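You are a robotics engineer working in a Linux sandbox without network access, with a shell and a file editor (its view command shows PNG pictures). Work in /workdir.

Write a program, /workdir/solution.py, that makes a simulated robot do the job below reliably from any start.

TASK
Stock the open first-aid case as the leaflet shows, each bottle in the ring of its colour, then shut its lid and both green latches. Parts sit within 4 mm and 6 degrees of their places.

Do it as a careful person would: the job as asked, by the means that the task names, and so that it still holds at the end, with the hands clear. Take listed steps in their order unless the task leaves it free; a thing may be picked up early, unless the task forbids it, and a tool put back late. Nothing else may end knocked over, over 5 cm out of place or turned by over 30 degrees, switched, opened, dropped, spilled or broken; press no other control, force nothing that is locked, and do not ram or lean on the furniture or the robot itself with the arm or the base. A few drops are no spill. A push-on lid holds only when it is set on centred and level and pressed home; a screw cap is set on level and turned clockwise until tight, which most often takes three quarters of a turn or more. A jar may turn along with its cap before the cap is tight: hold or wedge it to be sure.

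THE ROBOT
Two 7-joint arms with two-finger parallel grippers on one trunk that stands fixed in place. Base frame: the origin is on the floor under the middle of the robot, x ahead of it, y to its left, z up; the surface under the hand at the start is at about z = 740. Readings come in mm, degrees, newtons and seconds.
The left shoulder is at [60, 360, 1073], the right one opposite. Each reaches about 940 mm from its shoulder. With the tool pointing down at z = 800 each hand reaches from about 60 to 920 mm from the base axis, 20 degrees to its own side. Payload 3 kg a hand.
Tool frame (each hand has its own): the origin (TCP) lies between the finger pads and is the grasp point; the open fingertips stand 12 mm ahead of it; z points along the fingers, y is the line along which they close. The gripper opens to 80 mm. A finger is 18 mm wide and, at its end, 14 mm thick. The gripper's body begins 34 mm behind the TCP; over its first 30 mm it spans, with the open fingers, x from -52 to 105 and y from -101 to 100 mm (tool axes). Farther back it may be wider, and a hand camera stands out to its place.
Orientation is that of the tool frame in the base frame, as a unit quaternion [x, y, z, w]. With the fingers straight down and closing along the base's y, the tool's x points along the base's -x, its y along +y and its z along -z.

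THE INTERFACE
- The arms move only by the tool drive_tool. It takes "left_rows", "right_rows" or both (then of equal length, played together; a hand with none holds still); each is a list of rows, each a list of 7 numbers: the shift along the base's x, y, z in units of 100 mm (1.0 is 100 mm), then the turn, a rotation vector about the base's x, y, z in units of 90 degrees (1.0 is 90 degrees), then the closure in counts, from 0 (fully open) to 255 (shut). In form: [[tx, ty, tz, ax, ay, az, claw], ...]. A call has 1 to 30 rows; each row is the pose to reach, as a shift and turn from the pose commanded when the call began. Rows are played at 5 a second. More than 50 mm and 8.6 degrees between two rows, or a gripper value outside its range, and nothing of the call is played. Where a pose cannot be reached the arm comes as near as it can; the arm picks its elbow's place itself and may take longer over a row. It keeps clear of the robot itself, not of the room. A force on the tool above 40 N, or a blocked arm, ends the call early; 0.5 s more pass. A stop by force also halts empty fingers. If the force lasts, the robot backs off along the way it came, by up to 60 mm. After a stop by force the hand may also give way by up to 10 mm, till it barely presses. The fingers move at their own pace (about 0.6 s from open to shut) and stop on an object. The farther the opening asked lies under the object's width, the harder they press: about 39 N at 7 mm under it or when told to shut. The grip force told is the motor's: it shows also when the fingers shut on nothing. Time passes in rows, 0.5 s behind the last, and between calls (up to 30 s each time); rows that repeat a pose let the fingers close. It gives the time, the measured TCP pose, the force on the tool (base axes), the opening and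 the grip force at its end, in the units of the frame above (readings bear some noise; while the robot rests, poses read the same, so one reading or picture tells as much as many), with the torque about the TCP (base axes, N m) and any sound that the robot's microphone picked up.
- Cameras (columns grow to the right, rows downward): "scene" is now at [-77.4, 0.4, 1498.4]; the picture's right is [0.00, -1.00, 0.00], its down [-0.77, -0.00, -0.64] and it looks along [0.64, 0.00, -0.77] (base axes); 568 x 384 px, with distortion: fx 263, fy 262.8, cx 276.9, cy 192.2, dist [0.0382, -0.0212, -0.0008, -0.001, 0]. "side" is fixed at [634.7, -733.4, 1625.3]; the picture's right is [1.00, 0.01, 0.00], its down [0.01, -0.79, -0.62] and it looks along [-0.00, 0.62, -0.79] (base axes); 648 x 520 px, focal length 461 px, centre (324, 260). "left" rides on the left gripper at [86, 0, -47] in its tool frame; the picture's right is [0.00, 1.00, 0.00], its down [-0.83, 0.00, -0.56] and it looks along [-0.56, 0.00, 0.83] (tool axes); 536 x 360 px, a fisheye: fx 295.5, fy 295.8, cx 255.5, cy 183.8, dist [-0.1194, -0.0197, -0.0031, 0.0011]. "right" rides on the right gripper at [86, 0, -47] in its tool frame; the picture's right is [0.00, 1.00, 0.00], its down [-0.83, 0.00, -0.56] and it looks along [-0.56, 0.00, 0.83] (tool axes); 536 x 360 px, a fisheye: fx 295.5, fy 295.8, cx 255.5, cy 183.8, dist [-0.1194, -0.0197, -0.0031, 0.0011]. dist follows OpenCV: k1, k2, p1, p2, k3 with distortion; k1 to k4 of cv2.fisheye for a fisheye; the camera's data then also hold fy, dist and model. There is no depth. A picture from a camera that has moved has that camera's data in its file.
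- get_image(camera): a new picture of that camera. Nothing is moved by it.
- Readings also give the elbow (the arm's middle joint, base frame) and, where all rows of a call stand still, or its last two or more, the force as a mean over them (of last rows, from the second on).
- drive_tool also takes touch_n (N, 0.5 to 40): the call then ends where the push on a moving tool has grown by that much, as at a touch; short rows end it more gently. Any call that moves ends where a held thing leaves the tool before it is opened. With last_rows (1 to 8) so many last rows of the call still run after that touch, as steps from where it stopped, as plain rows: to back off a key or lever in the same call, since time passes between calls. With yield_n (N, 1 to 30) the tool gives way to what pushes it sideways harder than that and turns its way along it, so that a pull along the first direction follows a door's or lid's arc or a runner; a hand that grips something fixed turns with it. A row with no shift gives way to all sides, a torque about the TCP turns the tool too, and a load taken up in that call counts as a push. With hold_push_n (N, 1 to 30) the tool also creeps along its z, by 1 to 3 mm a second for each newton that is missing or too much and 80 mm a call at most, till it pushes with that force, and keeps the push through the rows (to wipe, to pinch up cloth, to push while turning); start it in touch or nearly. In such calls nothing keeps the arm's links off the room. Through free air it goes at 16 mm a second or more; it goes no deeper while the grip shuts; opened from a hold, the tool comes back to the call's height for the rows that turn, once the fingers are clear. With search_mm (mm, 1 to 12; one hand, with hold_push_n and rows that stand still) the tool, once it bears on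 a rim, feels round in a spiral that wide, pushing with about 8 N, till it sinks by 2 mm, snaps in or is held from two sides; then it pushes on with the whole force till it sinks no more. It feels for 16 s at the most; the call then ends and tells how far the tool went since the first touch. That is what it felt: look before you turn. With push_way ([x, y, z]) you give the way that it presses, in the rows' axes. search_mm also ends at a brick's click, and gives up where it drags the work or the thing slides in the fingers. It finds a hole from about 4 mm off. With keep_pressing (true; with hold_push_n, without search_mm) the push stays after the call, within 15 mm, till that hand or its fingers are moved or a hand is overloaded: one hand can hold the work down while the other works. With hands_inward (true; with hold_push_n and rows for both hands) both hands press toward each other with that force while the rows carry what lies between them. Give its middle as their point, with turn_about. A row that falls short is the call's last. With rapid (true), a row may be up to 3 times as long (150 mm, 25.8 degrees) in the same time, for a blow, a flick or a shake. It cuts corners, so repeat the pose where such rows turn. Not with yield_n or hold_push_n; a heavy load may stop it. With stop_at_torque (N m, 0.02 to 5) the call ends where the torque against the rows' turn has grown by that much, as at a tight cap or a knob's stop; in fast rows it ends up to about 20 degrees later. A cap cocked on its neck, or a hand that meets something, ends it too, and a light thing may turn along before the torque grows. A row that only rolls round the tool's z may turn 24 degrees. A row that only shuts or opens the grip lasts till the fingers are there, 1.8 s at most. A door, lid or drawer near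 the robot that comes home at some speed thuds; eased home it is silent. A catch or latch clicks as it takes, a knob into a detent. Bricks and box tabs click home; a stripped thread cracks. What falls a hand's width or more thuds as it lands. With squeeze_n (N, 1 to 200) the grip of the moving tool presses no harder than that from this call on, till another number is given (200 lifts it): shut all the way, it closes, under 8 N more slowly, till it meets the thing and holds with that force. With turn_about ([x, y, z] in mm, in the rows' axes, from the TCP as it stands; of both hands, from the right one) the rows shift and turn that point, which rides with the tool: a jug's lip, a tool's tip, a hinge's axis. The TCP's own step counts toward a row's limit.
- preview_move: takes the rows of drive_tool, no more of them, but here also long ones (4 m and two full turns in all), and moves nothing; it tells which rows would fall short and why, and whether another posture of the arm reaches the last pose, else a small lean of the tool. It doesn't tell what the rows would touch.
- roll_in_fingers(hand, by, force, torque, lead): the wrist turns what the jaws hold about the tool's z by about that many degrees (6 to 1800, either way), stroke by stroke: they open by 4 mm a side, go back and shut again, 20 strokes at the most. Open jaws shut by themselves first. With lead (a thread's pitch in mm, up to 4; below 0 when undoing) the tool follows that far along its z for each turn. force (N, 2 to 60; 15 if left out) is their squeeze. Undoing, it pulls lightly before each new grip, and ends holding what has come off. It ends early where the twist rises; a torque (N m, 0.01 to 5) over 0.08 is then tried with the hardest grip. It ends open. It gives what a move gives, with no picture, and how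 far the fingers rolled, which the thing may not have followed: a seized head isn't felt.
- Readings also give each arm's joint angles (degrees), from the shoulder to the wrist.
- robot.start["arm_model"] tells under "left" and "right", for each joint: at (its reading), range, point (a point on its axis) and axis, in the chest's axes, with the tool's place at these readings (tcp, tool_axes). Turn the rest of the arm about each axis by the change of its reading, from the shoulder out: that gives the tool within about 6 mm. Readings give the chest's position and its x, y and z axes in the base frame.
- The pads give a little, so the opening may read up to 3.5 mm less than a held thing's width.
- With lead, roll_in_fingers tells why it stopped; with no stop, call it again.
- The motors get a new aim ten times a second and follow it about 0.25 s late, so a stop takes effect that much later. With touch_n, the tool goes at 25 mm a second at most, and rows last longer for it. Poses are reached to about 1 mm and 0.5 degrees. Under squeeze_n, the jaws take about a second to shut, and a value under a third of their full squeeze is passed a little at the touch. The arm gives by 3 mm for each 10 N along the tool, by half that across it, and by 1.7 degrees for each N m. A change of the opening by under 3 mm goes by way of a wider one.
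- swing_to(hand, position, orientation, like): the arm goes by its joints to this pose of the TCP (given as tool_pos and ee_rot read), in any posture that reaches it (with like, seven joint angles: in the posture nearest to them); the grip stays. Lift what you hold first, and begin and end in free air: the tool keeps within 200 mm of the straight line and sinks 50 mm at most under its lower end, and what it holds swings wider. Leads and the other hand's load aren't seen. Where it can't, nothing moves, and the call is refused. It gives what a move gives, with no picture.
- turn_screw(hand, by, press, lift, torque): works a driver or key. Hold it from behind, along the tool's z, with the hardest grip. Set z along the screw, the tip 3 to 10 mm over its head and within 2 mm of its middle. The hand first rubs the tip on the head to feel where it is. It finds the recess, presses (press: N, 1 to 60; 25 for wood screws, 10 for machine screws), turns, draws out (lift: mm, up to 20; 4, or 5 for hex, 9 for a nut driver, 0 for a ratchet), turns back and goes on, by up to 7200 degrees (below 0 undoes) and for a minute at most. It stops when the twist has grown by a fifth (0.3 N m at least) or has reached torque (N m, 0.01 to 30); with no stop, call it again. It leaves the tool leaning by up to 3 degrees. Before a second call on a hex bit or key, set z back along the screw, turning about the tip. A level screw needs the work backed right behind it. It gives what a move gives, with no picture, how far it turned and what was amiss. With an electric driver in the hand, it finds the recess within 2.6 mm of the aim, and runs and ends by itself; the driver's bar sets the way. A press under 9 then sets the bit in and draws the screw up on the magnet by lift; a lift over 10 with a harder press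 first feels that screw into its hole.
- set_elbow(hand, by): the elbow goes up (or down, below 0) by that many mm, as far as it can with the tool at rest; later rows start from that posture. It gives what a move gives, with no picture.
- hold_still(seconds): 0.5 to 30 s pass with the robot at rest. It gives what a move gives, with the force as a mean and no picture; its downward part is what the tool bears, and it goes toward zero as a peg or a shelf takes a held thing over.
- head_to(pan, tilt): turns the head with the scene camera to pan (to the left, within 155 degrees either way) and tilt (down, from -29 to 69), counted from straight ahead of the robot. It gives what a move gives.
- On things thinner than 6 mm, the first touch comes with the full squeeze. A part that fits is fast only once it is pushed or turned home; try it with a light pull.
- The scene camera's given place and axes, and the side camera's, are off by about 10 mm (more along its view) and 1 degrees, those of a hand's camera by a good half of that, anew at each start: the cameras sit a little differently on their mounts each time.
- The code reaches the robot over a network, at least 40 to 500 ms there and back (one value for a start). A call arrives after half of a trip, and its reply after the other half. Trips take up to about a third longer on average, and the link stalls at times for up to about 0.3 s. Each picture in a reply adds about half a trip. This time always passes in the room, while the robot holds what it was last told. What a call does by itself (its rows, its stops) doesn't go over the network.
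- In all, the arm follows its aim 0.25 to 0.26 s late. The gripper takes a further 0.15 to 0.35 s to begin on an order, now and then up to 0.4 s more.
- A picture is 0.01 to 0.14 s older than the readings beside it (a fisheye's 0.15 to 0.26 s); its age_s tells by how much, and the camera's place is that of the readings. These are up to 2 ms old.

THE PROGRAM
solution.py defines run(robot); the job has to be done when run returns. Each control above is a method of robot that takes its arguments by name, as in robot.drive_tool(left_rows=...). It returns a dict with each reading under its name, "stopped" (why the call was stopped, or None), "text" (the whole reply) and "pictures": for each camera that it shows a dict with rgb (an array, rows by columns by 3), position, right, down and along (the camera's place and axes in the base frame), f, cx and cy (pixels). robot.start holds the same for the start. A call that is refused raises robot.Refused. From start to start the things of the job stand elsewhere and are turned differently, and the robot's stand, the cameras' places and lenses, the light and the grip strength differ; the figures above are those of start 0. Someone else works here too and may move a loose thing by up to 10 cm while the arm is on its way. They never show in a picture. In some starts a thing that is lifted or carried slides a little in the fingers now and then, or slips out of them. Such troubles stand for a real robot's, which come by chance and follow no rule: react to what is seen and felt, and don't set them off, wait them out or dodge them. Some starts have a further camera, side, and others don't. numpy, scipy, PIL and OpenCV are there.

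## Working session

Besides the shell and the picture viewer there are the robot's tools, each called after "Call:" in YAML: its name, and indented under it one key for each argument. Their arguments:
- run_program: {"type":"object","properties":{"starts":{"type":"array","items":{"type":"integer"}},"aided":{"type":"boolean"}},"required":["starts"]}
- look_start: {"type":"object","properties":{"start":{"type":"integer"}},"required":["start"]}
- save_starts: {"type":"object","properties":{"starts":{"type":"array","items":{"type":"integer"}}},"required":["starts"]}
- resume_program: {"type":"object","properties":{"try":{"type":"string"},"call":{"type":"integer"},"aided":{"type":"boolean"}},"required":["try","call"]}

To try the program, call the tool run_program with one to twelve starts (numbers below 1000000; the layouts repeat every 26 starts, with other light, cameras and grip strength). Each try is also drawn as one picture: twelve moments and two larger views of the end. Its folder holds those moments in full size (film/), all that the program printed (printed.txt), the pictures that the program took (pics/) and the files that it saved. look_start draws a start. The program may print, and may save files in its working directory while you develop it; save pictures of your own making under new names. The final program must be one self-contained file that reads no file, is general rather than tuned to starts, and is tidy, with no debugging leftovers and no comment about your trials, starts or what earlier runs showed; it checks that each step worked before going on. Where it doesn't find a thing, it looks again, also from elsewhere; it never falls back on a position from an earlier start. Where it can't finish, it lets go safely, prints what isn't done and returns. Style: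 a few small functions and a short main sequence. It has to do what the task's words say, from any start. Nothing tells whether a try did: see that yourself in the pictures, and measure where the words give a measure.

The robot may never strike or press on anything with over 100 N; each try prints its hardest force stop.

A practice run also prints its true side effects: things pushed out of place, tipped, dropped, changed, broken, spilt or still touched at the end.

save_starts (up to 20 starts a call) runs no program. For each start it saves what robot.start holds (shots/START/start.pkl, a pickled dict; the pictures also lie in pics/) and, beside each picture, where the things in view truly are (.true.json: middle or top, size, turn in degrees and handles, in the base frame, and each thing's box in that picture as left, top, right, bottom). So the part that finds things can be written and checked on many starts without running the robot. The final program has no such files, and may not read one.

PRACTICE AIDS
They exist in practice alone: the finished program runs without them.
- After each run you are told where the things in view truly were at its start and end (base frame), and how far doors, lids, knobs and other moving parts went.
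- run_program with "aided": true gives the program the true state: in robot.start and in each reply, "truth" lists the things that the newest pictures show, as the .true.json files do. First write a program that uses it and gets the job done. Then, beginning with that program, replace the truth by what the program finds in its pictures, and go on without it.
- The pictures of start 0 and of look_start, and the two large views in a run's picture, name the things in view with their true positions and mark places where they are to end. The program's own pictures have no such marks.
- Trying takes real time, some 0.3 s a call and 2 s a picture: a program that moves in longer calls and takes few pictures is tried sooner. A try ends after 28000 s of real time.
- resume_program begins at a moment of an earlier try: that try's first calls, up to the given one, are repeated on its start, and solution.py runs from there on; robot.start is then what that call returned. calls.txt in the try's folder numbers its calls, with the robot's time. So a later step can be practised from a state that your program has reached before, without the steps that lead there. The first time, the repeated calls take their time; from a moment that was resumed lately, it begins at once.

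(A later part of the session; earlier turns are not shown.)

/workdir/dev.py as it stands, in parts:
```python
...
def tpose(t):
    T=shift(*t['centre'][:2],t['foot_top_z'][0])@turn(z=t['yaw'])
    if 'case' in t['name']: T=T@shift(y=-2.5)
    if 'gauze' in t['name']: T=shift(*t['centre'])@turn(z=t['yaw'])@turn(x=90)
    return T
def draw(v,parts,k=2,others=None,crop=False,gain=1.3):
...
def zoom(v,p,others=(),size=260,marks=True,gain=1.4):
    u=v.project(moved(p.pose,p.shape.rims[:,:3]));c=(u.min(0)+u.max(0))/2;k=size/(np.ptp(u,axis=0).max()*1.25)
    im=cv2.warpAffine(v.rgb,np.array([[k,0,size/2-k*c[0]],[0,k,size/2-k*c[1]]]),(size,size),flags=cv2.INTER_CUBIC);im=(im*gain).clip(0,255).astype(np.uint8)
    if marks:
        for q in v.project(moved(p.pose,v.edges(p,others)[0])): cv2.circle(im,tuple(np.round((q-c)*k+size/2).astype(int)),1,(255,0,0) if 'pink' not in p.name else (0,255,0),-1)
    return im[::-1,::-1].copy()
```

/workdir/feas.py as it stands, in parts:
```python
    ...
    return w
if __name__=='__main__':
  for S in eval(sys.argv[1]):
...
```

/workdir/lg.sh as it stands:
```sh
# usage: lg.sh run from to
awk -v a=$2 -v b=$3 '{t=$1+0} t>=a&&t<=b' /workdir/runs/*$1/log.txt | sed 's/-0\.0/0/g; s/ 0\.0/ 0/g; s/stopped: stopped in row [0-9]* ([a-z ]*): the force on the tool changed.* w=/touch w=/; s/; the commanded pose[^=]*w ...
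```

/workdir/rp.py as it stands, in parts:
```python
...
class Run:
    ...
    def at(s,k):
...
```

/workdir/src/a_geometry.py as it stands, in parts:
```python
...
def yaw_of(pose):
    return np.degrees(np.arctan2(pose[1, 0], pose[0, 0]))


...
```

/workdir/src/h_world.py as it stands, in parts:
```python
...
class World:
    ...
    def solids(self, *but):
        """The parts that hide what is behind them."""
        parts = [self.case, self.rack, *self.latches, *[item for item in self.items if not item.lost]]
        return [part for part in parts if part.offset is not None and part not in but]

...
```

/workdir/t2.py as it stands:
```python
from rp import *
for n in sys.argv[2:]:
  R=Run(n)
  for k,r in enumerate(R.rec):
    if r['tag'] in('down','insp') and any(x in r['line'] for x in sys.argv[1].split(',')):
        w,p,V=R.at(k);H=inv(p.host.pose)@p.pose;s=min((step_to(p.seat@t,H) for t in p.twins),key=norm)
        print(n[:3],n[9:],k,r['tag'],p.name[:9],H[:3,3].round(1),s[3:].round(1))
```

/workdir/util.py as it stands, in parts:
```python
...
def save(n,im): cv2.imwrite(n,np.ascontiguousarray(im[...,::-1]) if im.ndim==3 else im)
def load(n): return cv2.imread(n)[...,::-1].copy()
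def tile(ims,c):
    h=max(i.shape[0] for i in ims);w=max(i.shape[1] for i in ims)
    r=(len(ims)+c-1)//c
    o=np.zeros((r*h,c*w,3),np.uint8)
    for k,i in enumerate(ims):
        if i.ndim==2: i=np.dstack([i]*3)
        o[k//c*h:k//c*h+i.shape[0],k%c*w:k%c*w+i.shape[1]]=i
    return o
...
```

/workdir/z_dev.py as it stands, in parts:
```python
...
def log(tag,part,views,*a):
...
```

```bash
cd /workdir && grep -E " (lid|pinch|home|latch) |heard" runs/022_start0/log.txt | cut -c1-150 | (head -12; echo ...; tail -16); echo; grep -E " (lid|pinch|home|latch) |heard" runs/022_start8/log.txt | cut -c1-150; sh lg.sh 022_start0 1440 1530
```

```text
1477s #385 lid case 0.20 109.00 [np.float64(73.5), np.float64(73.5)]
1502s #387 pinch case left 1.59 0.10 0.49
1502s #388 home case [-80.2 166.2 268.4] [-0.7 0.3 -0.3] 0.10
1530s #390 lid case 0.20 108.00 [np.float64(73.5), np.float64(73.5)]
1556s #392 pinch case left 1.58 0.00 0.58
1556s #393 home case [-80.0 162.8 269.5] [0.3 -0.1 -0.9] 0.00
1584s #395 lid case 0.19 109.00 [np.float64(73.5), np.float64(73.5)]
1604s #397 pinch case right 1.59 0.10 0.50
1604s #398 home case [-79.9 166.3 268.5] [-0.3 -0.7 -0.6] 0.10
1631s #400 lid case 0.19 109.00 [np.float64(73.5), np.float64(73.5)]
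1651s #402 pinch case right 1.58 0.10 0.48
1651s #403 home case [-80.8 166.0 267.9] [0.2 -0.4 0.5] 0.10
...

1362s #326 lid case 0.34 105.00 [np.float64(73.5), np.float64(73.5)]
1382s #328 pinch case left 1.64 44.60 0.16
1404s #329 home case [-80.6 -115.1 99.0] [2.2 -0.8 -0.3] 45.00
1406s heard: thud
1433s #331 lid case 1.36 0.00 [np.float64(99.0), np.float64(73.5)]
1456s heard: click
1457s #332 latch case left 3.01 1 False [-0.1 1.2 -0.4 -0.1 0.0 0.0] [1.3 -0.5 0.2]
1483s #334 lid case 1.28 0.00 [np.float64(0.0), np.float64(73.5)]
1508s heard: click
1508s #335 latch case left 2.74 2 False [-0.2 -1.0 -0.1 0.1 0.3 -0.1] [0.7 0.3 -0.6]
1535s #337 lid case 1.20 0.00 [np.float64(0.0), np.float64(0.0)]
1444s touch w=36.8 at [513.2, 7.6, 833.4]
1444s #377 spot case 0.58 [0 -0.2 0 0 0 0] err[0.0 -0.3 0.2]
1444s #378 spot tray 0.44 [0.5 0 0 0 0 0]
1444s #379 load beige roll 0.77 0.77 [0.5 -0.1 -0.2 0.1 0.2 0]
1444s #380 down beige roll 9 14 0 09 2.38 True
1452s #381 spot case 0.66 [0.2 0 0 0 0 0] err[0.2 -0.3 0.2]
1452s #382 spot tray 0.50 [-0.3 0.3 0 0 0 -0.1]
1452s #383 insp beige roll 0.55 0.79 [1.7 0.3 1.7 -1.1 1.1 -0.7] [2.8 1.6] 0.70
1477s #384 spot case 0.65 [-0.6 -0.8 0 0 0 -0.1] err[-0.4 -1.2 0.2]
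1477s #385 lid case 0.20 109.00 [np.float64(73.5), np.float64(73.5)]
1492s #386 spot case 0.59 [0.6 0.6 0 0 0 0] err[0.2 -0.5 0.2]
1502s #387 pinch case left 1.59 0.10 0.49
1502s #388 home case [-80.2 166.2 268.4] [-0.7 0.3 -0.3] 0.10
1530s #389 spot case 0.66 [-0.5 -0.8 0 0 0 0.1] err[-0.3 -1.3 0.2]
1530s #390 lid case 0.20 108.00 [np.float64(73.5), np.float64(73.5)]
```

```bash
cd /workdir && python t2.py tray 022_start0 022_start6 022_start8 022_start15 022_start14 021_start0 021_start3 021_start5 2>&1 | head -70
```

```text
022 0 150 down tray [-52.7   0.1  59.1] [-0.   0.4  0. ]
022 0 158 down tray [-69.4  -1.   56.1] [ 0.  16.5 -0. ]
022 0 162 down tray [-54.   -0.1  74.2] [ 0.5  0.  -0. ]
022 0 167 down tray [-53.2   0.6  75.3] [ 0.2  0.  -0.1]
022 0 171 down tray [-54.6  -0.7  47.9] [-0.2 -0.   0.6]
022 0 173 insp tray [-57.    0.3  48. ] [0.  0.  0.1]
022 0 181 down tray [-53.6  -0.3  69.9] [ 0.1  0.1 -0. ]
022 0 184 down tray [-53.2  -0.3  68.9] [-0.3 -0.2  0.1]
022 0 189 down tray [-54.2   0.5  69.7] [ 0.1 -0.1 -0.3]
022 0 192 down tray [-52.4  -0.6  69.7] [ 0.  -0.   0.2]
022 0 195 down tray [-53.6  -0.1  69.4] [-0.  -0.   0.3]
022 0 198 down tray [-53.6   0.6  69.1] [-0.1  0.   0.1]
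022 0 202 down tray [-56.2  -0.7  67.2] [ 0.   0.2 -0.3]
022 0 209 down tray [-52.1  -0.9  48.2] [0.2 0.1 0.4]
022 0 211 insp tray [-52.5  -0.8  48. ] [-0. -0. -0.]
022 6 161 down tray [-53.7  -0.1  56.8] [ 0.1  0.  -0.1]
022 6 165 down tray [-53.1  -0.3  62.8] [-0.4  0.   0.4]
022 6 175 down tray [-50.8   0.1  47.9] [0.1 0.1 1.4]
022 6 177 insp tray [-54.1  -0.2  48. ] [ 0. -0. -0.]
022 8 153 down tray [-54.4  -0.7  69.8] [0.3 0.2 0. ]
022 8 158 down tray [-54.5   0.5  64.1] [-0.   0.6  0. ]
022 8 177 down tray [-55.   -0.6  47.9] [-0.1 -0.1  0.1]
022 8 179 insp tray [-52.4  -0.5  48. ] [0. 0. 0.]
022 15 179 down tray [-54.2  -0.2  47.8] [ 0.1  0.  -0.2]
022 15 181 insp tray [-54.2  -0.2  48. ] [ 0. -0. -0.]
022 14 151 down tray [-53.4   1.2  62.2] [ 0.6  0.7 -0. ]
022 14 155 down tray [-53.   -0.3  62.7] [-0.3 -0.1 -0.1]
022 14 170 down tray [-53.4  -1.9  73.7] [-0.4 -0.2  0.2]
022 14 175 down tray [-53.6   1.3  73.6] [ 0.5  0.1 -0. ]
022 14 180 down tray [-53.8   0.1  69.6] [-0.2 -0.  -0.3]
022 14 183 down tray [-51.4  -0.2  71.8] [-0.2  0.1  0.4]
022 14 186 down tray [-53.8   0.9  73.9] [0.2 0.1 0. ]
022 14 191 down tray [-55.3  -0.1  67.5] [ 0.1 -0.  -0.3]
022 14 196 down tray [-52.3  -2.   68.7] [-0.1 -0.4  0.2]
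022 14 199 down tray [-51.6   0.   72.8] [0.3 0.3 0. ]
022 14 204 down tray [-54.6   1.4  63.8] [ 0.2  0.6 -0.3]
022 14 220 down tray [-54.1  -0.   47.6] [ 0.  -0.1 -0.1]
022 14 222 insp tray [-58.7   0.1  48. ] [ 0. -0.  0.]
022 14 229 down tray [-53.6  -0.5  71.2] [ 0.1 -0.2  0.1]
022 14 232 down tray [-52.4   0.9  71.5] [-0.2  0.1  0.1]
022 14 234 down tray [-54.7  -1.1  70.4] [ 0.   0.1 -0. ]
022 14 238 down tray [-52.6   0.5  68.9] [-0.1 -0.4 -0.1]
022 14 241 down tray [-52.8   0.6  71.6] [ 0.  -0.  -0.3]
022 14 243 down tray [-54.4  -1.5  70.1] [-0.8 -0.4 -0.1]
022 14 247 down tray [-53.1  -1.1  71.2] [-0.  -0.3  0.5]
022 14 251 down tray [-50.8  -0.2  72.3] [ 0.7  0.5 -0.1]
022 14 255 down tray [-53.1  -0.7  69.1] [ 0.2 -0.1 -0.1]
022 14 260 down tray [-53.5   0.4  71. ] [ 0.  -0.1 -0. ]
022 14 264 down tray [-52.7  -0.5  71.7] [-0.   0.2  0.3]
022 14 268 down tray [-52.9   0.2  71.3] [ 0.  -0.  -0.3]
022 14 273 down tray [-53.8   0.   68.7] [-0.2 -0.   0.1]
022 14 277 down tray [-54.2  -0.5  69.3] [ 0.2 -0.1  0. ]
022 14 279 down tray [-53.7  -1.6  72.9] [-0.6 -0.1 -0.1]
022 14 284 down tray [-50.   -1.   74.5] [-0.1  0.1  0.1]
022 14 287 down tray [-53.    2.2  73.4] [-0.1 -0.1 -0.1]
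022 14 292 down tray [-53.    0.7  71.8] [ 0.  -0.5 -0. ]
022 14 297 down tray [-55.1   0.9  70.2] [-0.3 -0.3  0.1]
022 14 304 down tray [-53.6  -0.6  73.4] [-0.5 -0.3 -0.2]
022 14 311 down tray [-53.2  -1.2  74. ] [-0.5 -0.   0.2]
022 14 315 down tray [-52.4   0.4  73.9] [-0.1 -0.1 -0.4]
022 14 319 down tray [-53.6  -2.   72.8] [-0.  -0.3  0.2]
022 14 323 down tray [-52.7   0.8  73.7] [0.2 0.  0.2]
022 14 327 down tray [-53.    1.3  74.3] [-0.1  0.3 -0.1]
022 14 333 down tray [-53.1  -1.5  73.6] [-0.7 -0.1 -0.2]
022 14 337 down tray [-52.2   0.1  73.9] [ 0.1 -0.3  0.1]
022 14 341 down tray [-53.8  -0.6  72.5] [-0.2 -0.5 -0.1]
022 14 347 down tray [-53.9  -1.3  73.7] [-0.2  0.  -0. ]
022 14 351 down tray [-53.2   0.8  74. ] [-0.3 -0.1  0. ]
022 14 357 down tray [-52.4  -1.1  74.3] [-0.6  0.1 -0.2]
021 0 173 down tray [-53.5  -0.5  47.8] [-0.   0.  -0.2]
```

```bash
cd /workdir && cat util.py | head -60; cat > v1.py <<'E'
from rp import *
import dev;dev.log=lambda *a:None
ims=[]
for a in sys.argv[1:]:
    n,k,*j=a.split(':');R=Run(n);w,p,V=R.at(int(k));print(R.rec[int(k)]['line'])
    for v in (V if not j else [V[int(j[0])]]):
        ims.append(draw(v,list(dict.fromkeys([w.case,p])),2,w.solids()))
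save('/workdir/v1.png',tile(ims,2)) if False else None
from PIL import Image
while len(ims)%2 and len(ims)>1: ims.append(ims[0]*0)
Image.fromarray(np.vstack([np.hstack(ims[i:i+2]) for i in range(0,len(ims),2)])).save('v1.png')
E
python v1.py 022_start14:222 022_start0:180 022_start0:187
```

```text
import json,glob,os,pickle,numpy as np,cv2
def truth(s):
    out={}
    for f in glob.glob(f'/workdir/shots/{s}/pics/*.true.json'):
        d=json.load(open(f))
        for t in d['things']:
            out[(t['name'],tuple(t.get('centre',[])))]=t
    return list(out.values())
def start(s): return pickle.load(open(f'/workdir/shots/{s}/start.pkl','rb'))
def save(n,im): cv2.imwrite(n,np.ascontiguousarray(im[...,::-1]) if im.ndim==3 else im)
def load(n): return cv2.imread(n)[...,::-1].copy()
def tile(ims,c):
    h=max(i.shape[0] for i in ims);w=max(i.shape[1] for i in ims)
    r=(len(ims)+c-1)//c
    o=np.zeros((r*h,c*w,3),np.uint8)
    for k,i in enumerate(ims):
        if i.ndim==2: i=np.dstack([i]*3)
        o[k//c*h:k//c*h+i.shape[0],k%c*w:k%c*w+i.shape[1]]=i
    return o
def up(im,k): return cv2.resize(im,None,fx=k,fy=k,interpolation=cv2.INTER_CUBIC)
def lab(c,t,k=1):
    im=c['rgb'][::-1,::-1].copy()
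    if k!=1: im=up(im,k)
    cv2.putText(im,str(t),(5,25),0,.8,(255,255,0),2);return im
def ortho(c,proj,T,plane,val,r1,r2,k=5,grid=10,gain=None,title=''):
    """rectified view on a plane of the frame T=(R,t); plane 'z': axes x,y; 'y': x,z; 'x': y,z"""
    a=np.arange(r1[0],r1[1],1/k);b=np.arange(r2[1],r2[0],-1/k);A,B=np.meshgrid(a,b);V=np.full_like(A,val)
    Q=np.dstack({'z':(A,B,V),'y':(A,V,B),'x':(V,A,B)}[plane])@T[0].T+T[1]
    cs=c if isinstance(c,list) else [c];acc=[]
    for c in cs:
        u=proj(c,Q).astype(np.float32);acc.append(cv2.remap(c['rgb'],u[...,0],u[...,1],cv2.INTER_CUBIC).astype(np.float32))
    im=np.mean(acc,0);lo,hi=np.percentile(im,[.5,99.7]);im=np.clip((im-lo*.8)*250/(hi-lo*.8+1),0,255).astype(np.uint8)
    ov=im.copy()
    xs=range(int(np.ceil(r1[0]/grid))*grid,int(r1[1]),grid);ys=range(int(np.ceil(r2[0]/grid))*grid,int(r2[1]),grid)
    for v in xs: x=int(round((v-r1[0])*k));ov[:,x:x+1]=(255,0,0)
    for v in ys: y=int(round((r2[1]-v)*k));ov[y:y+1]=(255,0,0)
    im=cv2.addWeighted(im,.75,ov,.25,0);st=1 if grid*k>=40 else 2
    for v in xs[::st]: cv2.putText(im,str(v),(int((v-r1[0])*k)+1,12),0,.4,(255,255,0),1)
    for v in ys[::st]: cv2.putText(im,str(v),(1,int((r2[1]-v)*k)-2),0,.4,(255,255,0),1)
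    cv2.putText(im,title,(30,30),0,.6,(0,255,255),2)
    return im
1228s #222 insp tray 0.58 0.73 [-5.2 0.1 -0.0 0.0 -0.0 0.0] [5.2 0.0] 0.91
837s #180 load tray 0.81 0.81 [-0.0 0.1 -0.0 -0.1 -0.0 0.1]
857s #187 side tray [-0.4 4.0 -0.0 0.0 0.0 0.9]
```

View /workdir/v1.png

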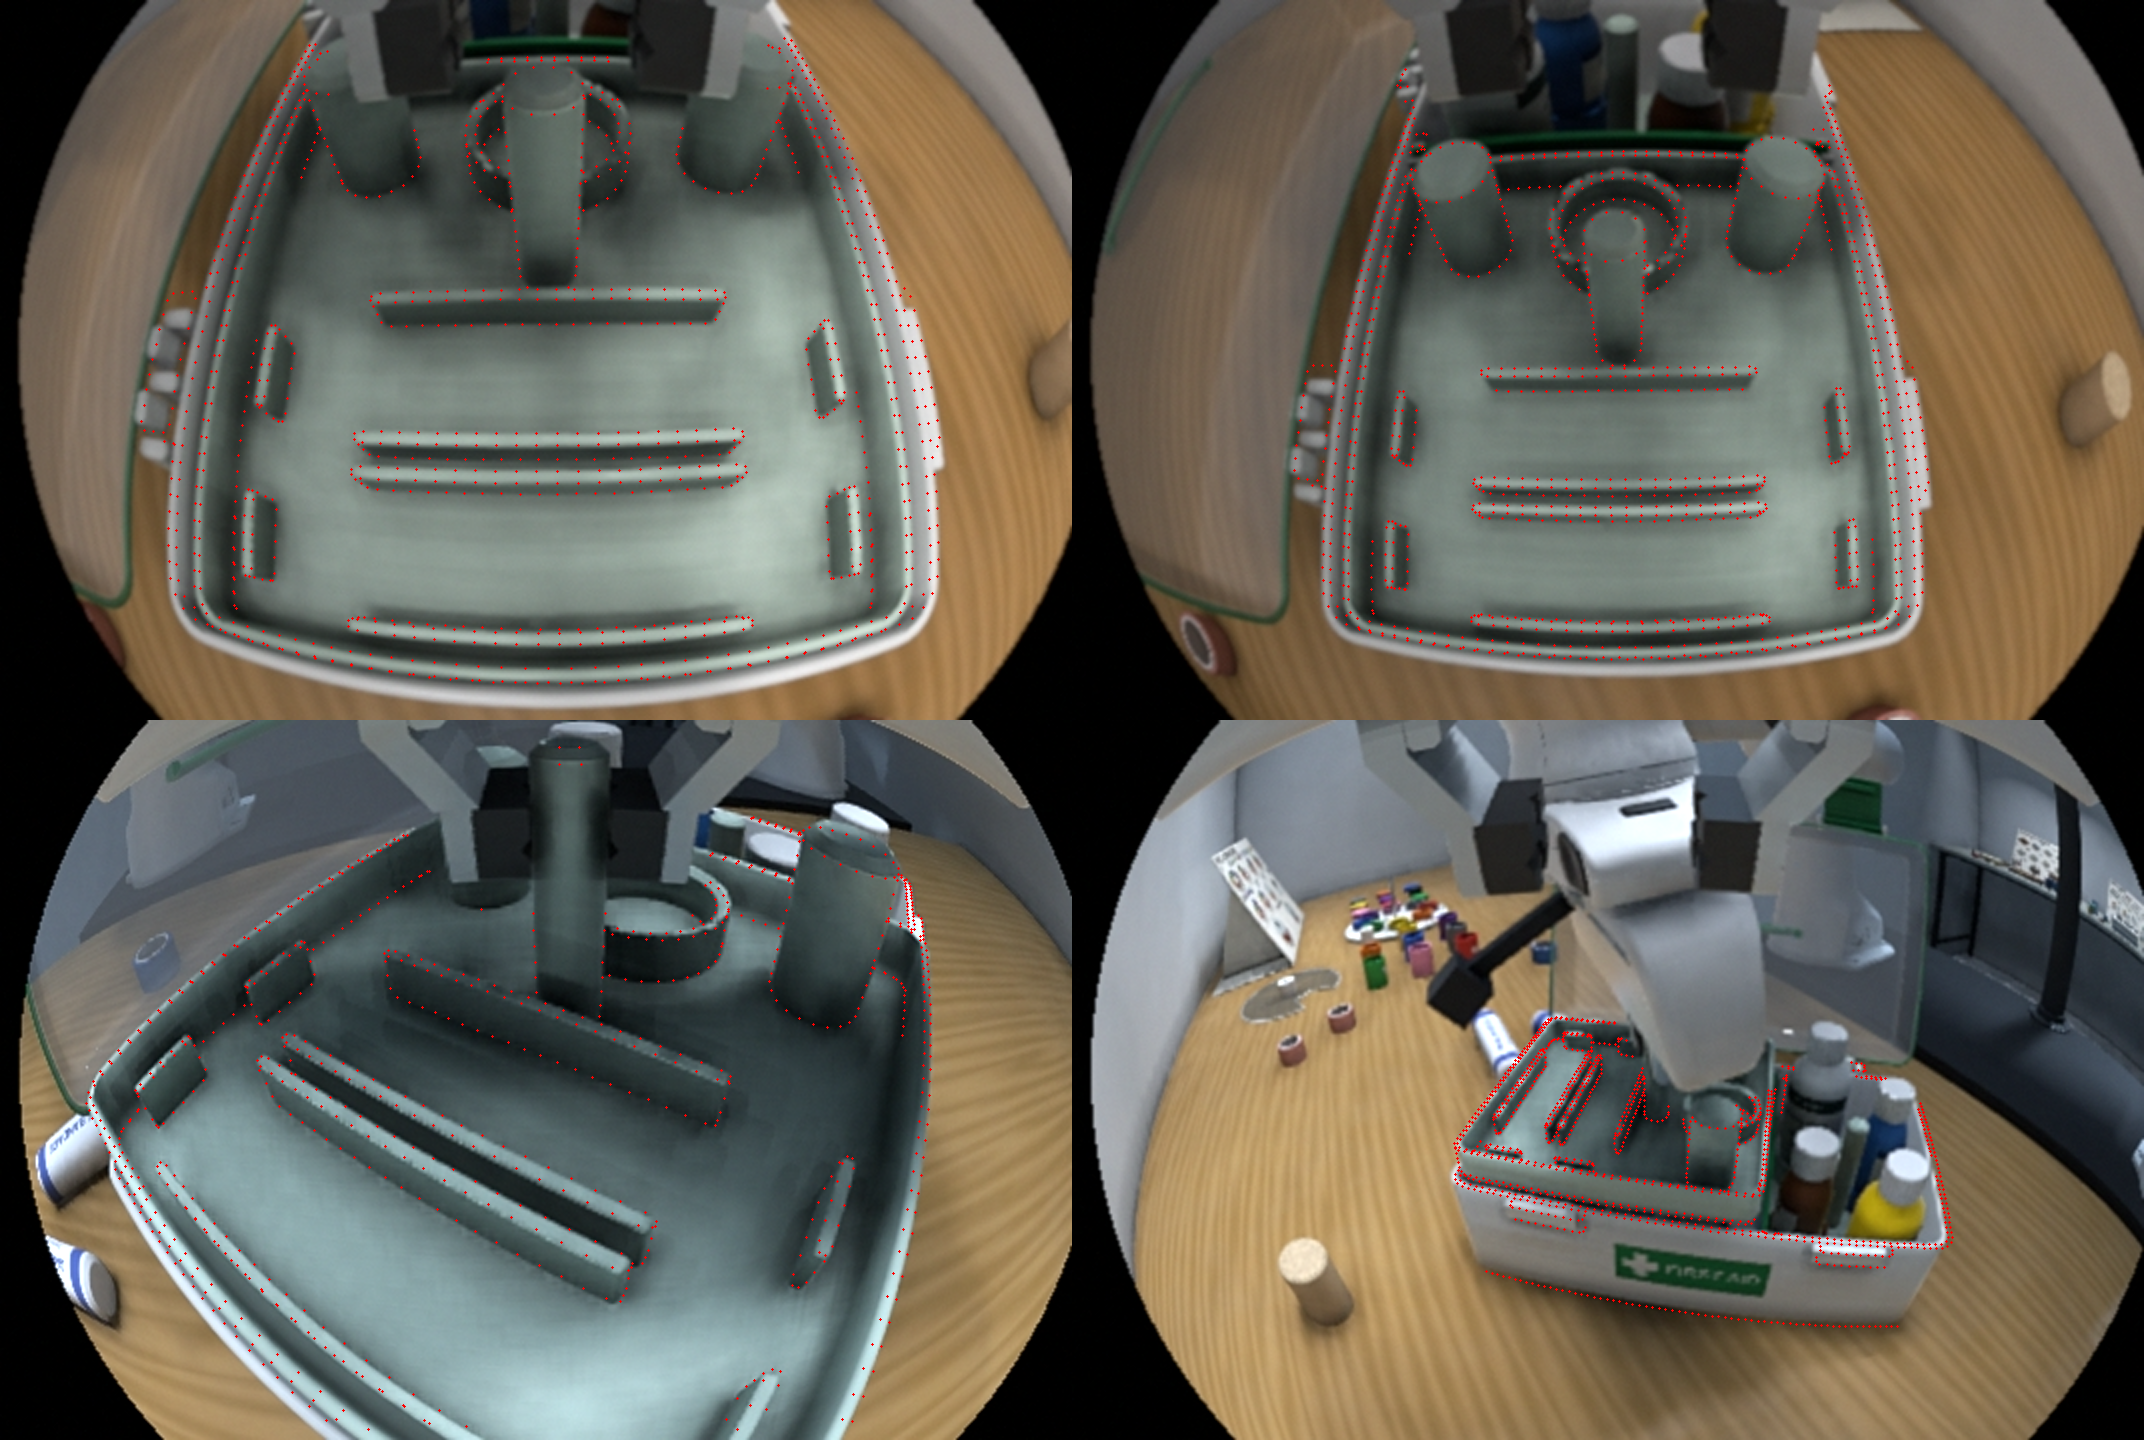

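```bash
cd /workdir && cat > t4.py <<'E'
from rp import *
def tcase(r):
    t=[t for t in r['truth'] or [] if 'case' in t['name']]
    return tpose(t[0]) if t else None
if __name__=='__main__':
 for n in sys.argv[1:]:
  R=Run(n);last=None;lt=None;out=[]
  for k,r in enumerate(R.rec):
    T=tcase(r)
    if T is None or r['tag'] not in('spot','stock') or r['idx']!=0: continue
    E=inv(T)@r['poses'][0];e=np.r_[E[:2,3],yaw_of(E)]
    mv=np.zeros(3) if lt is None else np.r_[(inv(lt)@T)[:2,3],yaw_of(inv(lt)@T)]
    if last is None or abs((e-last)*[1,1,2]).max()>0.7 or abs(mv).max()>.7:
        ctx=next((x['line'].split()[2:4] for x in R.rec[k:] if x['tag'] in('load','insp','lid','pinch')),'')
        out.append(f"#{k} {' '.join(ctx)} e{e.round(1)}"+(f" MOVED{mv.round(1)}" if abs(mv).max()>.4 else ''));last=e;lt=T
  print(n,'\n  '+' | '.join(out[:26]).replace('  ',' ').replace('[ ','['))
E
python t4.py 022_start0 022_start6 022_start8 022_start15 022_start14; python - <<'E'
import pickle
d=pickle.load(open('/workdir/runs/022_start0/rec.pkl','rb'));print(d['rec'][150]['truth'][0]); print([t['name'] for t in d['rec'][383]['truth']])
E
```

```text
022_start0 
  #0 load low e[-0.4 0.1 -0.3] | #44 insp syrup e[0.1 0.6 0.4] MOVED[-5.8 -1.1 -1. ] | #60 insp wipes e[0.1 0.5 -0.2] MOVED[4.3 -0.1 1. ] | #137 load spirit e[-0.4 1.3 0.1] | #141 insp spirit e[-0.4 0.6 -0.2] | #154 load tray e[0.4 1.2 -0.1] | #169 load tray e[0.8 1. -0.7] | #172 insp tray e[3.1 0.7 -0.3] | #185 load tray e[3. -0.1 -0.2] | #203 load tray e[-0.2 -0.4 -0.3] MOVED[0.7 0.7 0. ] | #207 load tray e[-0.4 0.2 -0.5] MOVED[-0.1 -1.4 0. ] | #219 load gauze e[-0.3 2.1 -0.3] | #226 insp gauze e[-0.1 0.4 -0.4] | #256 load blue e[3.8 3.7 1.7] | #260 insp blue e[0.3 0.6 -0.2] | #277 insp pink e[-0.6 0.6 -0.4] MOVED[2.6 -4.4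 1. ] | #287 load blue e[-0.4 1.9 -0.1] | #290 load blue e[1.8 3.2 0.6] | #294 insp blue e[-0.5 0.6 -0.4] | #391 pinch case e[-0.8 -0.4 -0.6] | #394 lid case e[-0.6 1.3 -0.5] | #396 pinch case e[-0.9 -0.4 -0.5] | #399 lid case e[-0.8 1.1 -0.5] | #401 pinch case e[-0.9 0.1 -0.3] | #404 lid case e[-0.6 1.1 -0.4] | #406 pinch case e[-1. -0.2 -0.4]
022_start6 
  #0 load low e[-0.6 0.  0.2] | #16 load low e[0.5 0.3 0.1] MOVED[-1. -0.1 -0. ] | #39 load tall e[-0.2 0.2 0.2] | #56 insp syrup e[-0.1 0.6 -0.3] MOVED[-5. -0.7 -0. ] | #69 load wipes e[-0.9 0.3 -0.1] | #108 load saline e[-0.6 0.8 -0.5] | #111 load saline e[-0.2 0.5 0. ] | #114 load saline e[0.8 0.5 0.7] | #118 insp saline e[-0.7 0.7 -0.3] | #128 load lotion e[0.1 1.1 -0.8] | #142 load spirit e[-0.7 0.5 -0.4] | #148 load spirit e[-0.2 0.4 0. ] | #152 insp spirit e[-0.8 0.5 -0.3] | #173 load tray e[-4.1 -0.9 -1.7] | #176 insp tray e[-0.3 0.6 -0.4] | #190 load gauze e[-2.5 0.9 -0.4] | #194 insp gauze e[-0.7 0.5 -0.3] | #204 load gauze e[-0.7 1.9 0.2] | #207 load gauze e[-1.6 2.4 0.2] | #211 insp gauze e[0.5 0.3 -0.3] | #218 load blue e[3.6 0.4 -0.2] | #221 load blue e[4.9 1.4 0.6] | #230 load blue e[4.1 0.5 -0.1] | #236 load blue e[-0.6 1.7 0.3] | #243 load blue e[0.4 0.8 -0.1] | #246 load blue e[1.6 1.3 0.2]
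022_start8 
  #0 load low e[0.4 0.4 0.3] | #11 load low e[0.6 0.9 -0.1] MOVED[1. 0.1 0. ] | #15 insp low e[-0.2 0.9 0.2] | #46 insp syrup e[-0.1 0.2 0.2] MOVED[-2. -0.3 0. ] | #55 load wipes e[0.5 0.4 0.3] MOVED[-1. -0.1 0. ] | #132 load spirit e[-0.1 -0.5 0.1] | #149 load tray e[0.2 0.2 0.2] | #151 load tray e[2.2 0.4 0. ] | #154 load tray e[2.3 -0.  0.1] MOVED[0.9 1.1 0. ] | #164 load tray e[-1.5 -0.7 0.6] MOVED[0.9 1.1 0. ] | #173 load tray e[2.6 0. 0.5] MOVED[-1. -0.1 0. ] | #175 load tray e[3.4 -0.2 0.4] | #178 insp tray e[0.6 0. 0.5] | #211 insp gauze e[0.6 0.4 -0.3] MOVED[4.1 -0.4 1. ] | #223 load blue e[1.8 0.8 -0.3] | #226 load blue e[1.2 2.8 -0.8] | #230 insp blue e[0.4 0. -0.5] MOVED[1.  0.1 -0. ] | #242 load pink e[1.2 0.1 -0.5] | #245 load pink e[4.2 -0.6 -1. ] | #249 insp pink e[1. -0.1 -0.5] | #267 insp blue e[0.3 -0.5 -0.4] | #294 load beige e[0.4 0.3 -0.6] | #327 pinch case e[0.4 -0.8 -0.6] | #330 lid case e[-1.6 0.5 0.2] MOVED[2.2 6.3 -2. ]
022_start15 
  #0 load low e[0.5 0.5 -0.1] | #23 insp low e[0.9 0.4 0.5] | #25 insp low e[0.1 0.1 0.2] | #54 insp syrup e[0.6 0.4 -0. ] MOVED[-5. -0.4 -0. ] | #65 load wipes e[-0.1 0.7 0.1] | #72 insp wipes e[0.4 0.1 0.2] MOVED[3.  0.3 -0. ] | #218 load gauze e[1. 0.5 0.6] | #225 insp gauze e[0.7 0.3 0.1]
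022_start14 
  #0 load low e[0.2 -0.6 -0.5] | #5 load low e[-0.5 -0.5 -0.5] | #11 load low e[1. -0.4 0.5] MOVED[0.4 -0.9 -0. ] | #15 insp low e[-0.4 -1. -0.3] | #27 load tall e[-0.3 0.3 -0.1] MOVED[0.4 -0.9 -0. ] | #31 insp tall e[0.6 -0.4 0. ] MOVED[-1.3 0.6 -0. ] | #37 load syrup e[2.3 0.1 -0.5] | #39 load syrup e[0.5 -1.1 1.1] | #44 insp syrup e[0.5 -0.  0.2] | #53 load wipes e[0.5 -0.2 -0.4] | #62 insp wipes e[0.1 -2.5 0.4] MOVED[4.5 -0.4 -0. ] | #68 load bottle e[0.3 -0.5 0.4] | #72 load bottle e[1.7 -4.1 0.8] | #75 insp bottle e[0.1 -2.5 -0.3] | #81 load iodine e[0.2 -0.3 0.1] | #166 load tray e[-0.1 0.3 -0.1] MOVED[0.2 -3.2 1. ] | #168 load tray e[3.1 0.5 -1. ] | #171 load tray e[5.8 5.4 0.5] MOVED[-0.4 0.9 -1. ] | #176 load tray e[4. -0.5 0.8] MOVED[-1.1 2.8 -1. ] | #181 load tray e[4.7 1.4 -0.6] | #184 load tray e[5. -0.1 -0.8] MOVED[-0.7 1.9 -0. ] | #187 load tray e[3.3 -0.8 -0.2] MOVED[0.9 0.4 -0. ] | #192 load tray e[1.4 0.7 -1. ] | #197 load tray e[3.1 -0.4 -1.1] | #200 load tray e[2.7 0.5 -0.4] | #206 load tray e[0.5 -0.  0.6] MOVED[-0.4 0.9 -1. ]
{'name': 'first-aid case', 'centre': [511.0, 0.0, 780.0], 'size': [277.0, 182.0, 80.0], 'yaw': 138.0, 'tilt': 0, 'foot_top_z': [740.0, 820.0]}
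['first-aid case', 'low divider', 'tall divider', 'chest syrup carton', 'blue wipes pack', 'spirit bottle', 'lotion bottle', 'saline bottle', 'iodine bottle', 'bottle carrier', 'sleeved gauze bandage', 'sleeved gauze bandage', 'pink strapping roll', 'pink strapping roll', 'blue strapping roll', 'blue strapping roll']
```

```bash
cd /workdir && sh lg.sh 022_start6 700 760; sh lg.sh 022_start14 785 850; sh lg.sh 022_start8 700 760;  python v1.py 022_start0:149 022_start0:152 022_start6:160 022_start6:163 >/dev/null; python -c "
from util import *
save('v1.png',cv2.resize(load('v1.png'),None,fx=.75,fy=.75,interpolation=cv2.INTER_AREA))"
```

```text
701s #158 grip tray 13.50 [1.1 -0.6 0.5 0.1 0.1 0.1] 1825
716s #159 load tray 0.75 0.75 [0.0 0 0 0 0 0]
722s #160 load tray 0.73 0.73 [0.0 0 0 0 0.1 0]
727s touch w=13.5 at [523.4, -51.5, 849.5]
727s #161 down tray 0 24 0 8.82 9.00 True
731s #162 load tray 0.30 0.30 [5.0 -0.2 -3.3 0.2 2.9 -0.3]
737s #163 side tray [0.9 -0.6 0 0 0 0.1]
737s #164 load tray 0.29 0.51 [11.3 -0.2 -4.9 -0.1 12.7 -0.5]
754s touch w=13.5 at [522.5, -51.9, 855.3]
754s #165 down tray 1 24 0 14.83 15.45 True
756s #166 TROUBLE case the grip on the tray no longer suits
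787s #148 grip tray 13.60 [-0.3 -0.1 0.6 0.1 0 -0.1] 1345
807s #149 load tray 0.63 0.63 [0.0 -0.1 0 0 0 -0.4]
813s #150 load tray 0.60 0.60 [0.1 -0.1 0 -0.1 0 -0.4]
818s touch w=13.6 at [663.5, -90.3, 854.7]
818s #151 down tray 0 24 0 14.01 16.03 True
822s #152 load tray 0.20 0.20 [4.6 0.1 0.6 -0.1 3.2 0.2]
830s #153 side tray [-1.8 -1.9 0 0 0 -0.7]
830s #154 load tray 0.23 0.35 [7.8 0.6 -4.2 -0.7 8.8 -0.6]
845s touch w=13.6 at [664.3, -90.4, 855.3]
845s #155 down tray 1 24 0 14.69 15.23 True
847s #156 TROUBLE case the grip on the tray no longer suits
700s #147 spot tray 0.52 [0.0 0.2 0 0 0 0]
706s #148 grip tray 13.70 [0.5 0.3 0.5 0 0.1 0.1] 1937
721s #149 spot case 0.72 [-0.6 0.3 0 0 0 0] err[-0.2 0.2 0.2]
721s #150 load tray 0.71 0.71 [0.1 0 -0.1 0 0 0.2]
726s #151 spot case 0.64 [0.2 2.1 0 0 0 -0.1] err[0 2.3 0.2]
726s #152 load tray 0.72 0.72 [0.1 0 -0.1 0 0 0.3]
730s touch w=13.7 at [464.6, 93.0, 862.5]
730s #153 down tray 0 24 0 21.76 22.43 True
734s #154 spot case 0.66 [-0.6 1.0 0 0 0 0.1] err[0.4 2.3 0.2]
734s #155 load tray 0.63 0.63 [-3.9 0.3 0.7 -0.3 -4.4 0.3]
740s #156 side tray [-0.8 -0.9 0 0 0 0.5]
740s #157 load tray 0.61 0.61 [-3.7 0.3 0.8 -0.2 -4.3 0.3]
754s touch w=13.8 at [462.4, 94.7, 856.7]
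754s #158 down tray 1 24 0 15.95 17.01 True
758s #159 spot case 0.65 [0.3 -0.6 0 0 0 0.1] err[0.7 1.7 0.2]
758s #160 load tray 0.27 0.27 [-3.9 0 -3.1 0.3 -2.5 -0.1]
760s #161 side tray [0.3 -2.0 0 0 0 0.3]
760s #162 load tray 0.28 0.59 [-11.6 0.2 0.4 -0.1 -12.6 0.7]
```

View /workdir/v1.png

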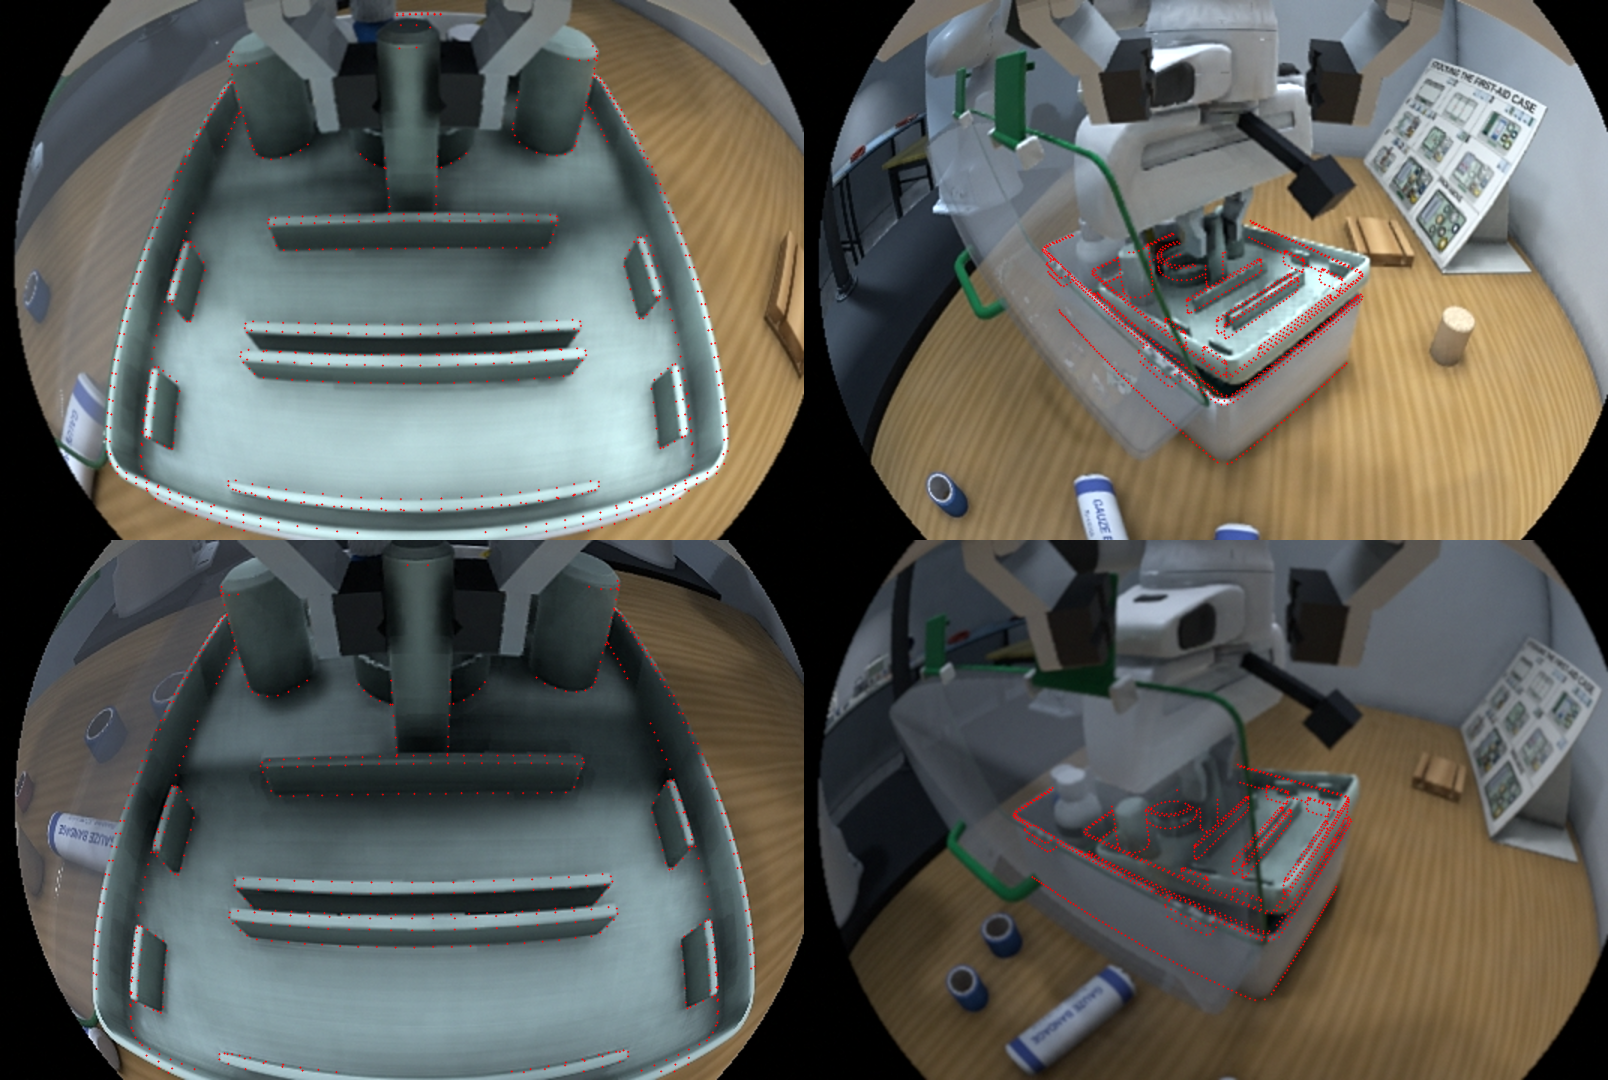

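```bash
cd /workdir
cat > att.py <<'E'
import sys,re,glob
for n in sys.argv[1:]:
  for d in sorted(glob.glob(f'/workdir/runs/{n}*')):
    out=[];c=0
    for l in open(d+'/log.txt'):
        m=re.search(r'#(\d+) (down|insp) ([a-z]+) ?([a-z]?)',l)
        if m and m[2]=='down': c+=1
        if m and m[2]=='insp':
            ms=re.findall(r'\[([-\d. ]+)\]',l)[1].split();out.append(f"{m[3][:3]}{m[4]}"+(f"x{c}" if c>1 else '')+(f"({ms[0]},{ms[1]}#{m[1]})" if float(ms[0])>2 or float(ms[1])>2 else ''));c=0
    print(d[-11:].strip('/'),' '.join(out))
E
python att.py 021 022; sh lg.sh 022_start5 110 360 | cut -c1-120 | head -50
```

```text
021_start0 lowd(3.9,1.5#12) taldx13(4.5,3.1#74) syrc(7.0,0.8#85) wipp botc iodb(2.1,3.1#124) salb(1.5,3.1#138) lotb spib tra gaub gaub blur pinr(0.4,2.3#231) blur pinr
021_start15 lowd(2.1,1.6#12) taldx10(11.8,11.1#58)
021_start3 lowd(4.0,2.6#13) tald(5.0,2.9#25) syrc(6.1,0.3#36) wipp botcx16 iodb(2.8,1.1#133) salb lotb spib tra gaub gaub blur(0.5,2.3#229) pinr blur pinr
021_start5 lowdx4 tald(2.8,1.7#36) syrc(3.5,0.8#48) wipp botc iodb salb lotb spib(3.1,2.5#129) trax2(9.3,0.6#145) trax6(5.4,3.9#173) gaub gaub blur(0.8,2.3#216) pinr blur pinr beir(3.3,0.5#272)
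021_start6 lowd(2.7,1.1#13) taldx107
021_start8 lowd(4.2,1.9#12)
022_start0 lowd tald syrc(6.8,0.2#45) wipp botc iodb salb lotb spib trax5(3.5,0.1#173) trax8 gaub gaub blur pinr blur pinr beir(4.0,0.0#330) beirx10(2.8,1.6#383)
022_start14 lowd tald syrc(4.2,1.0#45) wipp(1.3,2.8#63) botc(2.9,0.2#76) iodb salb lotb spib trax12(5.2,0.0#222)
022_start15 lowdx4 tald syrc(6.2,0.3#55) wipp botcx3 iodb salb lotb spib tra gaub gaub
022_start5 taldx4
022_start6 lowdx3 taldx2 syrc(6.3,0.4#57) wipp(2.4,0.3#73) botc iodb(2.1,0.0#103) salb lotb spib trax3 gaub gaub blurx2 pinr pinr beir(3.9,0.1#307)
022_start8 lowd tald syrc(4.1,0.1#47) wipp(2.4,0.1#63) botc iodb salb lotb spib trax3 gaub gaub blur pinr blur pinr beir(3.3,0.3#303) beirx2
113s #3 spot low divider 0.81 [0.1 -0.2 0 0 0 0.1] err[0.4 0 0]
119s #4 grip low divider 2.30 [0.1 0.7 -0.2 -0.1 -0.1 0.2] 81
133s #5 TROUBLE case the low divider has slipped out
134s stopped: stopped in row 1 (left hand): the held thing left the tool w=0.0 at [502.0, -79.2, 905.2]
156s #6 seek low divider True [0.0 0 146.3]
191s #7 seek low divider []
191s #8 plan tall divider left True 7.34 [0.0 0 66.0]
206s #9 spot tall divider 0.81 [0.8 0.1 0 0 0 0.1] err[0.5 0.4 0]
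206s #10 watch low divider 01
210s #11 spot tall divider 0.66 [0.0 0.1 0 0 0 -0.1] err[0.5 0.5 0]
216s #12 grip tall divider 2.40 [0.2 -0.4 0.4 0 0.1 0.2] 100
230s #13 spot case 0.69 [0.1 0 0 0 0 0] err[0.4 0.7 0.1]
233s #14 side tall divider [-0.2 -0.6 0 0 0 -0.1]
233s #15 load tall divider 0.70 0.72 [-0.4 0.1 5.3 -0.2 -0.2 0.4] err[0.4 0 5.9]
238s #16 spot case 0.65 [0 -0.2 0 0 0 0] err[0.4 0.5 0.1]
240s #17 side tall divider [-0.3 -0.5 0 0 0 -0.1]
240s #18 load tall divider 0.78 0.78 [0.3 0.2 0.4 -0.2 -0.3 0] err[-0.1 0.5 0.9]
244s touch w=2.3 at [588.8, -74.7, 889.0]
244s #19 down tall divider 0 72 0 72.82 72.97 True
248s #20 spot case 0.66 [0.2 0.3 0 0 0 0] err[0.5 0.8 0.1]
249s #21 side tall divider [-0.2 -0.4 0 0 0 -0.1]
249s #22 load tall divider 0.78 0.79 [0.9 0.1 -0.3 -0.1 0.9 -0.2] err[0.7 1.0 -0.3]
254s touch w=2.3 at [588.5, -73.7, 887.4]
254s #23 down tall divider 1 72 0 71.63 71.65 True
257s #24 spot case 0.68 [-0.2 -0.1 0 0 0 0.1] err[0.3 0.6 0.1]
259s #25 side tall divider [-0.4 -0.4 0 0 0 0]
259s #26 load tall divider 0.77 0.78 [-0.1 0.1 0.5 0 -0.3 -0.2] err[-0.2 1.2 1.0]
263s touch w=2.3 at [589.9, -73.4, 887.5]
263s #27 down tall divider 2 72 0 71.25 71.73 True
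266s #28 spot case 0.68 [-0.1 0.1 0 0 0 0] err[0.2 0.7 0.1]
268s #29 side tall divider [-0.6 -0.4 0 0 0 0]
268s #30 load tall divider 0.78 0.79 [-0.6 0.1 -0.1 -0.1 -0.5 0.2] err[0.1 1.6 0.2]
280s touch w=2.3 at [588.5, -73.9, 816.7]
281s #31 spot case 0.50 [0.0 0.2 0 0 0 0.1] err[0.2 0.9 0.1]
286s #32 side tall divider [-0.5 -0.1 0 0 0 0.2]
286s #33 load tall divider 0.80 0.80 [0.3 0.1 0 -0.1 0.3 -0.1] err[0.0 1.0 0.7]
286s #34 down tall divider 3 72 0 0.61 1.33 True
295s #35 spot case 0.59 [-0.2 -0.7 0 0 0 -0.1] err[-0.1 0.3 0.1]
295s #36 insp tall divider 0.80 0.95 [0.3 1.3 0 0 0 0] [1.3 0] 0.95 err[0.2 2.6 0.1]
315s #37 seek low divider True [0.0 0 1.5]
347s #38 seek low divider ['low divider']
347s #39 TROUBLE case the low divider cannot be found or got at
```

```bash
cd /workdir && ls runs/022_start0 && head -3 runs/022_start0/calls.txt | cut -c1-200 && awk '{for(i=1;i<=NF;i++) if($i+0>670 && $i+0<690 && i>1){print; break}}' runs/022_start0/calls.txt | cut -c1-160 | head -14; cat > t5.py <<'E'
from rp import *
import dev;dev.log=lambda *a:None
ims=[]
for n in ['022_start0','022_start8','022_start6']:
    R=Run(n);ks=[k for k,r in enumerate(R.rec) if 'beige' in r['line'] and r['tag'] in('spot','insp')][:3]
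    for k in ks:
        w,p,V=R.at(k);print(R.rec[k]['line'])
        for v in V: ims.append(zoom(v,p,w.solids(p),300))
save('v1.png',tile(ims,4))
E
python t5.py
```

```text
calls.txt
film
film.png
log.txt
pics
printed.txt
rec.pkl
solution.py
1 1.7 s drive_tool
2 3.0 s drive_tool
3 5.1 s swing_to
426 673.2 s swing_to
427 674.1 s drive_tool
428 675.1 s hold_still
429 675.2 s get_image
430 679.4 s drive_tool
431 680.4 s hold_still
432 680.4 s get_image
433 682.4 s drive_tool
434 685.1 s drive_tool
435 686.4 s drive_tool
436 688.0 s drive_tool
437 689.0 s hold_still
438 689.1 s get_image
1297s #315 spot beige roll 0.51 [-0.2 0.3 -0.0 -0.0 0.0 -0.0]
1301s #316 spot beige roll 0.44 [-0.1 -0.1 0.0 -0.0 0.0 0.0]
1335s #330 insp beige roll 0.50 0.65 [-2.7 -3.0 -0.0 -0.0 -0.0 -0.0] [4.0 0.0] 0.41
1232s #288 spot beige roll 0.49 [0.5 -0.5 0.0 0.0 0.0 -0.0]
1236s #289 spot beige roll 0.41 [-0.4 -0.2 -0.0 0.0 0.0 -0.0]
1274s #303 insp beige roll 0.47 0.66 [-1.7 -1.7 2.2 0.2 -0.1 -0.1] [3.3 0.3] 0.76
1280s #292 spot beige roll 0.43 [0.5 -0.4 0.0 0.0 0.0 -0.0]
1284s #293 spot beige roll 0.28 [0.2 0.5 0.0 0.0 0.0 0.0]
1322s #307 insp beige roll 0.39 0.64 [-1.8 -2.3 2.6 0.0 -0.0 0.2] [3.9 0.1] 0.89
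```

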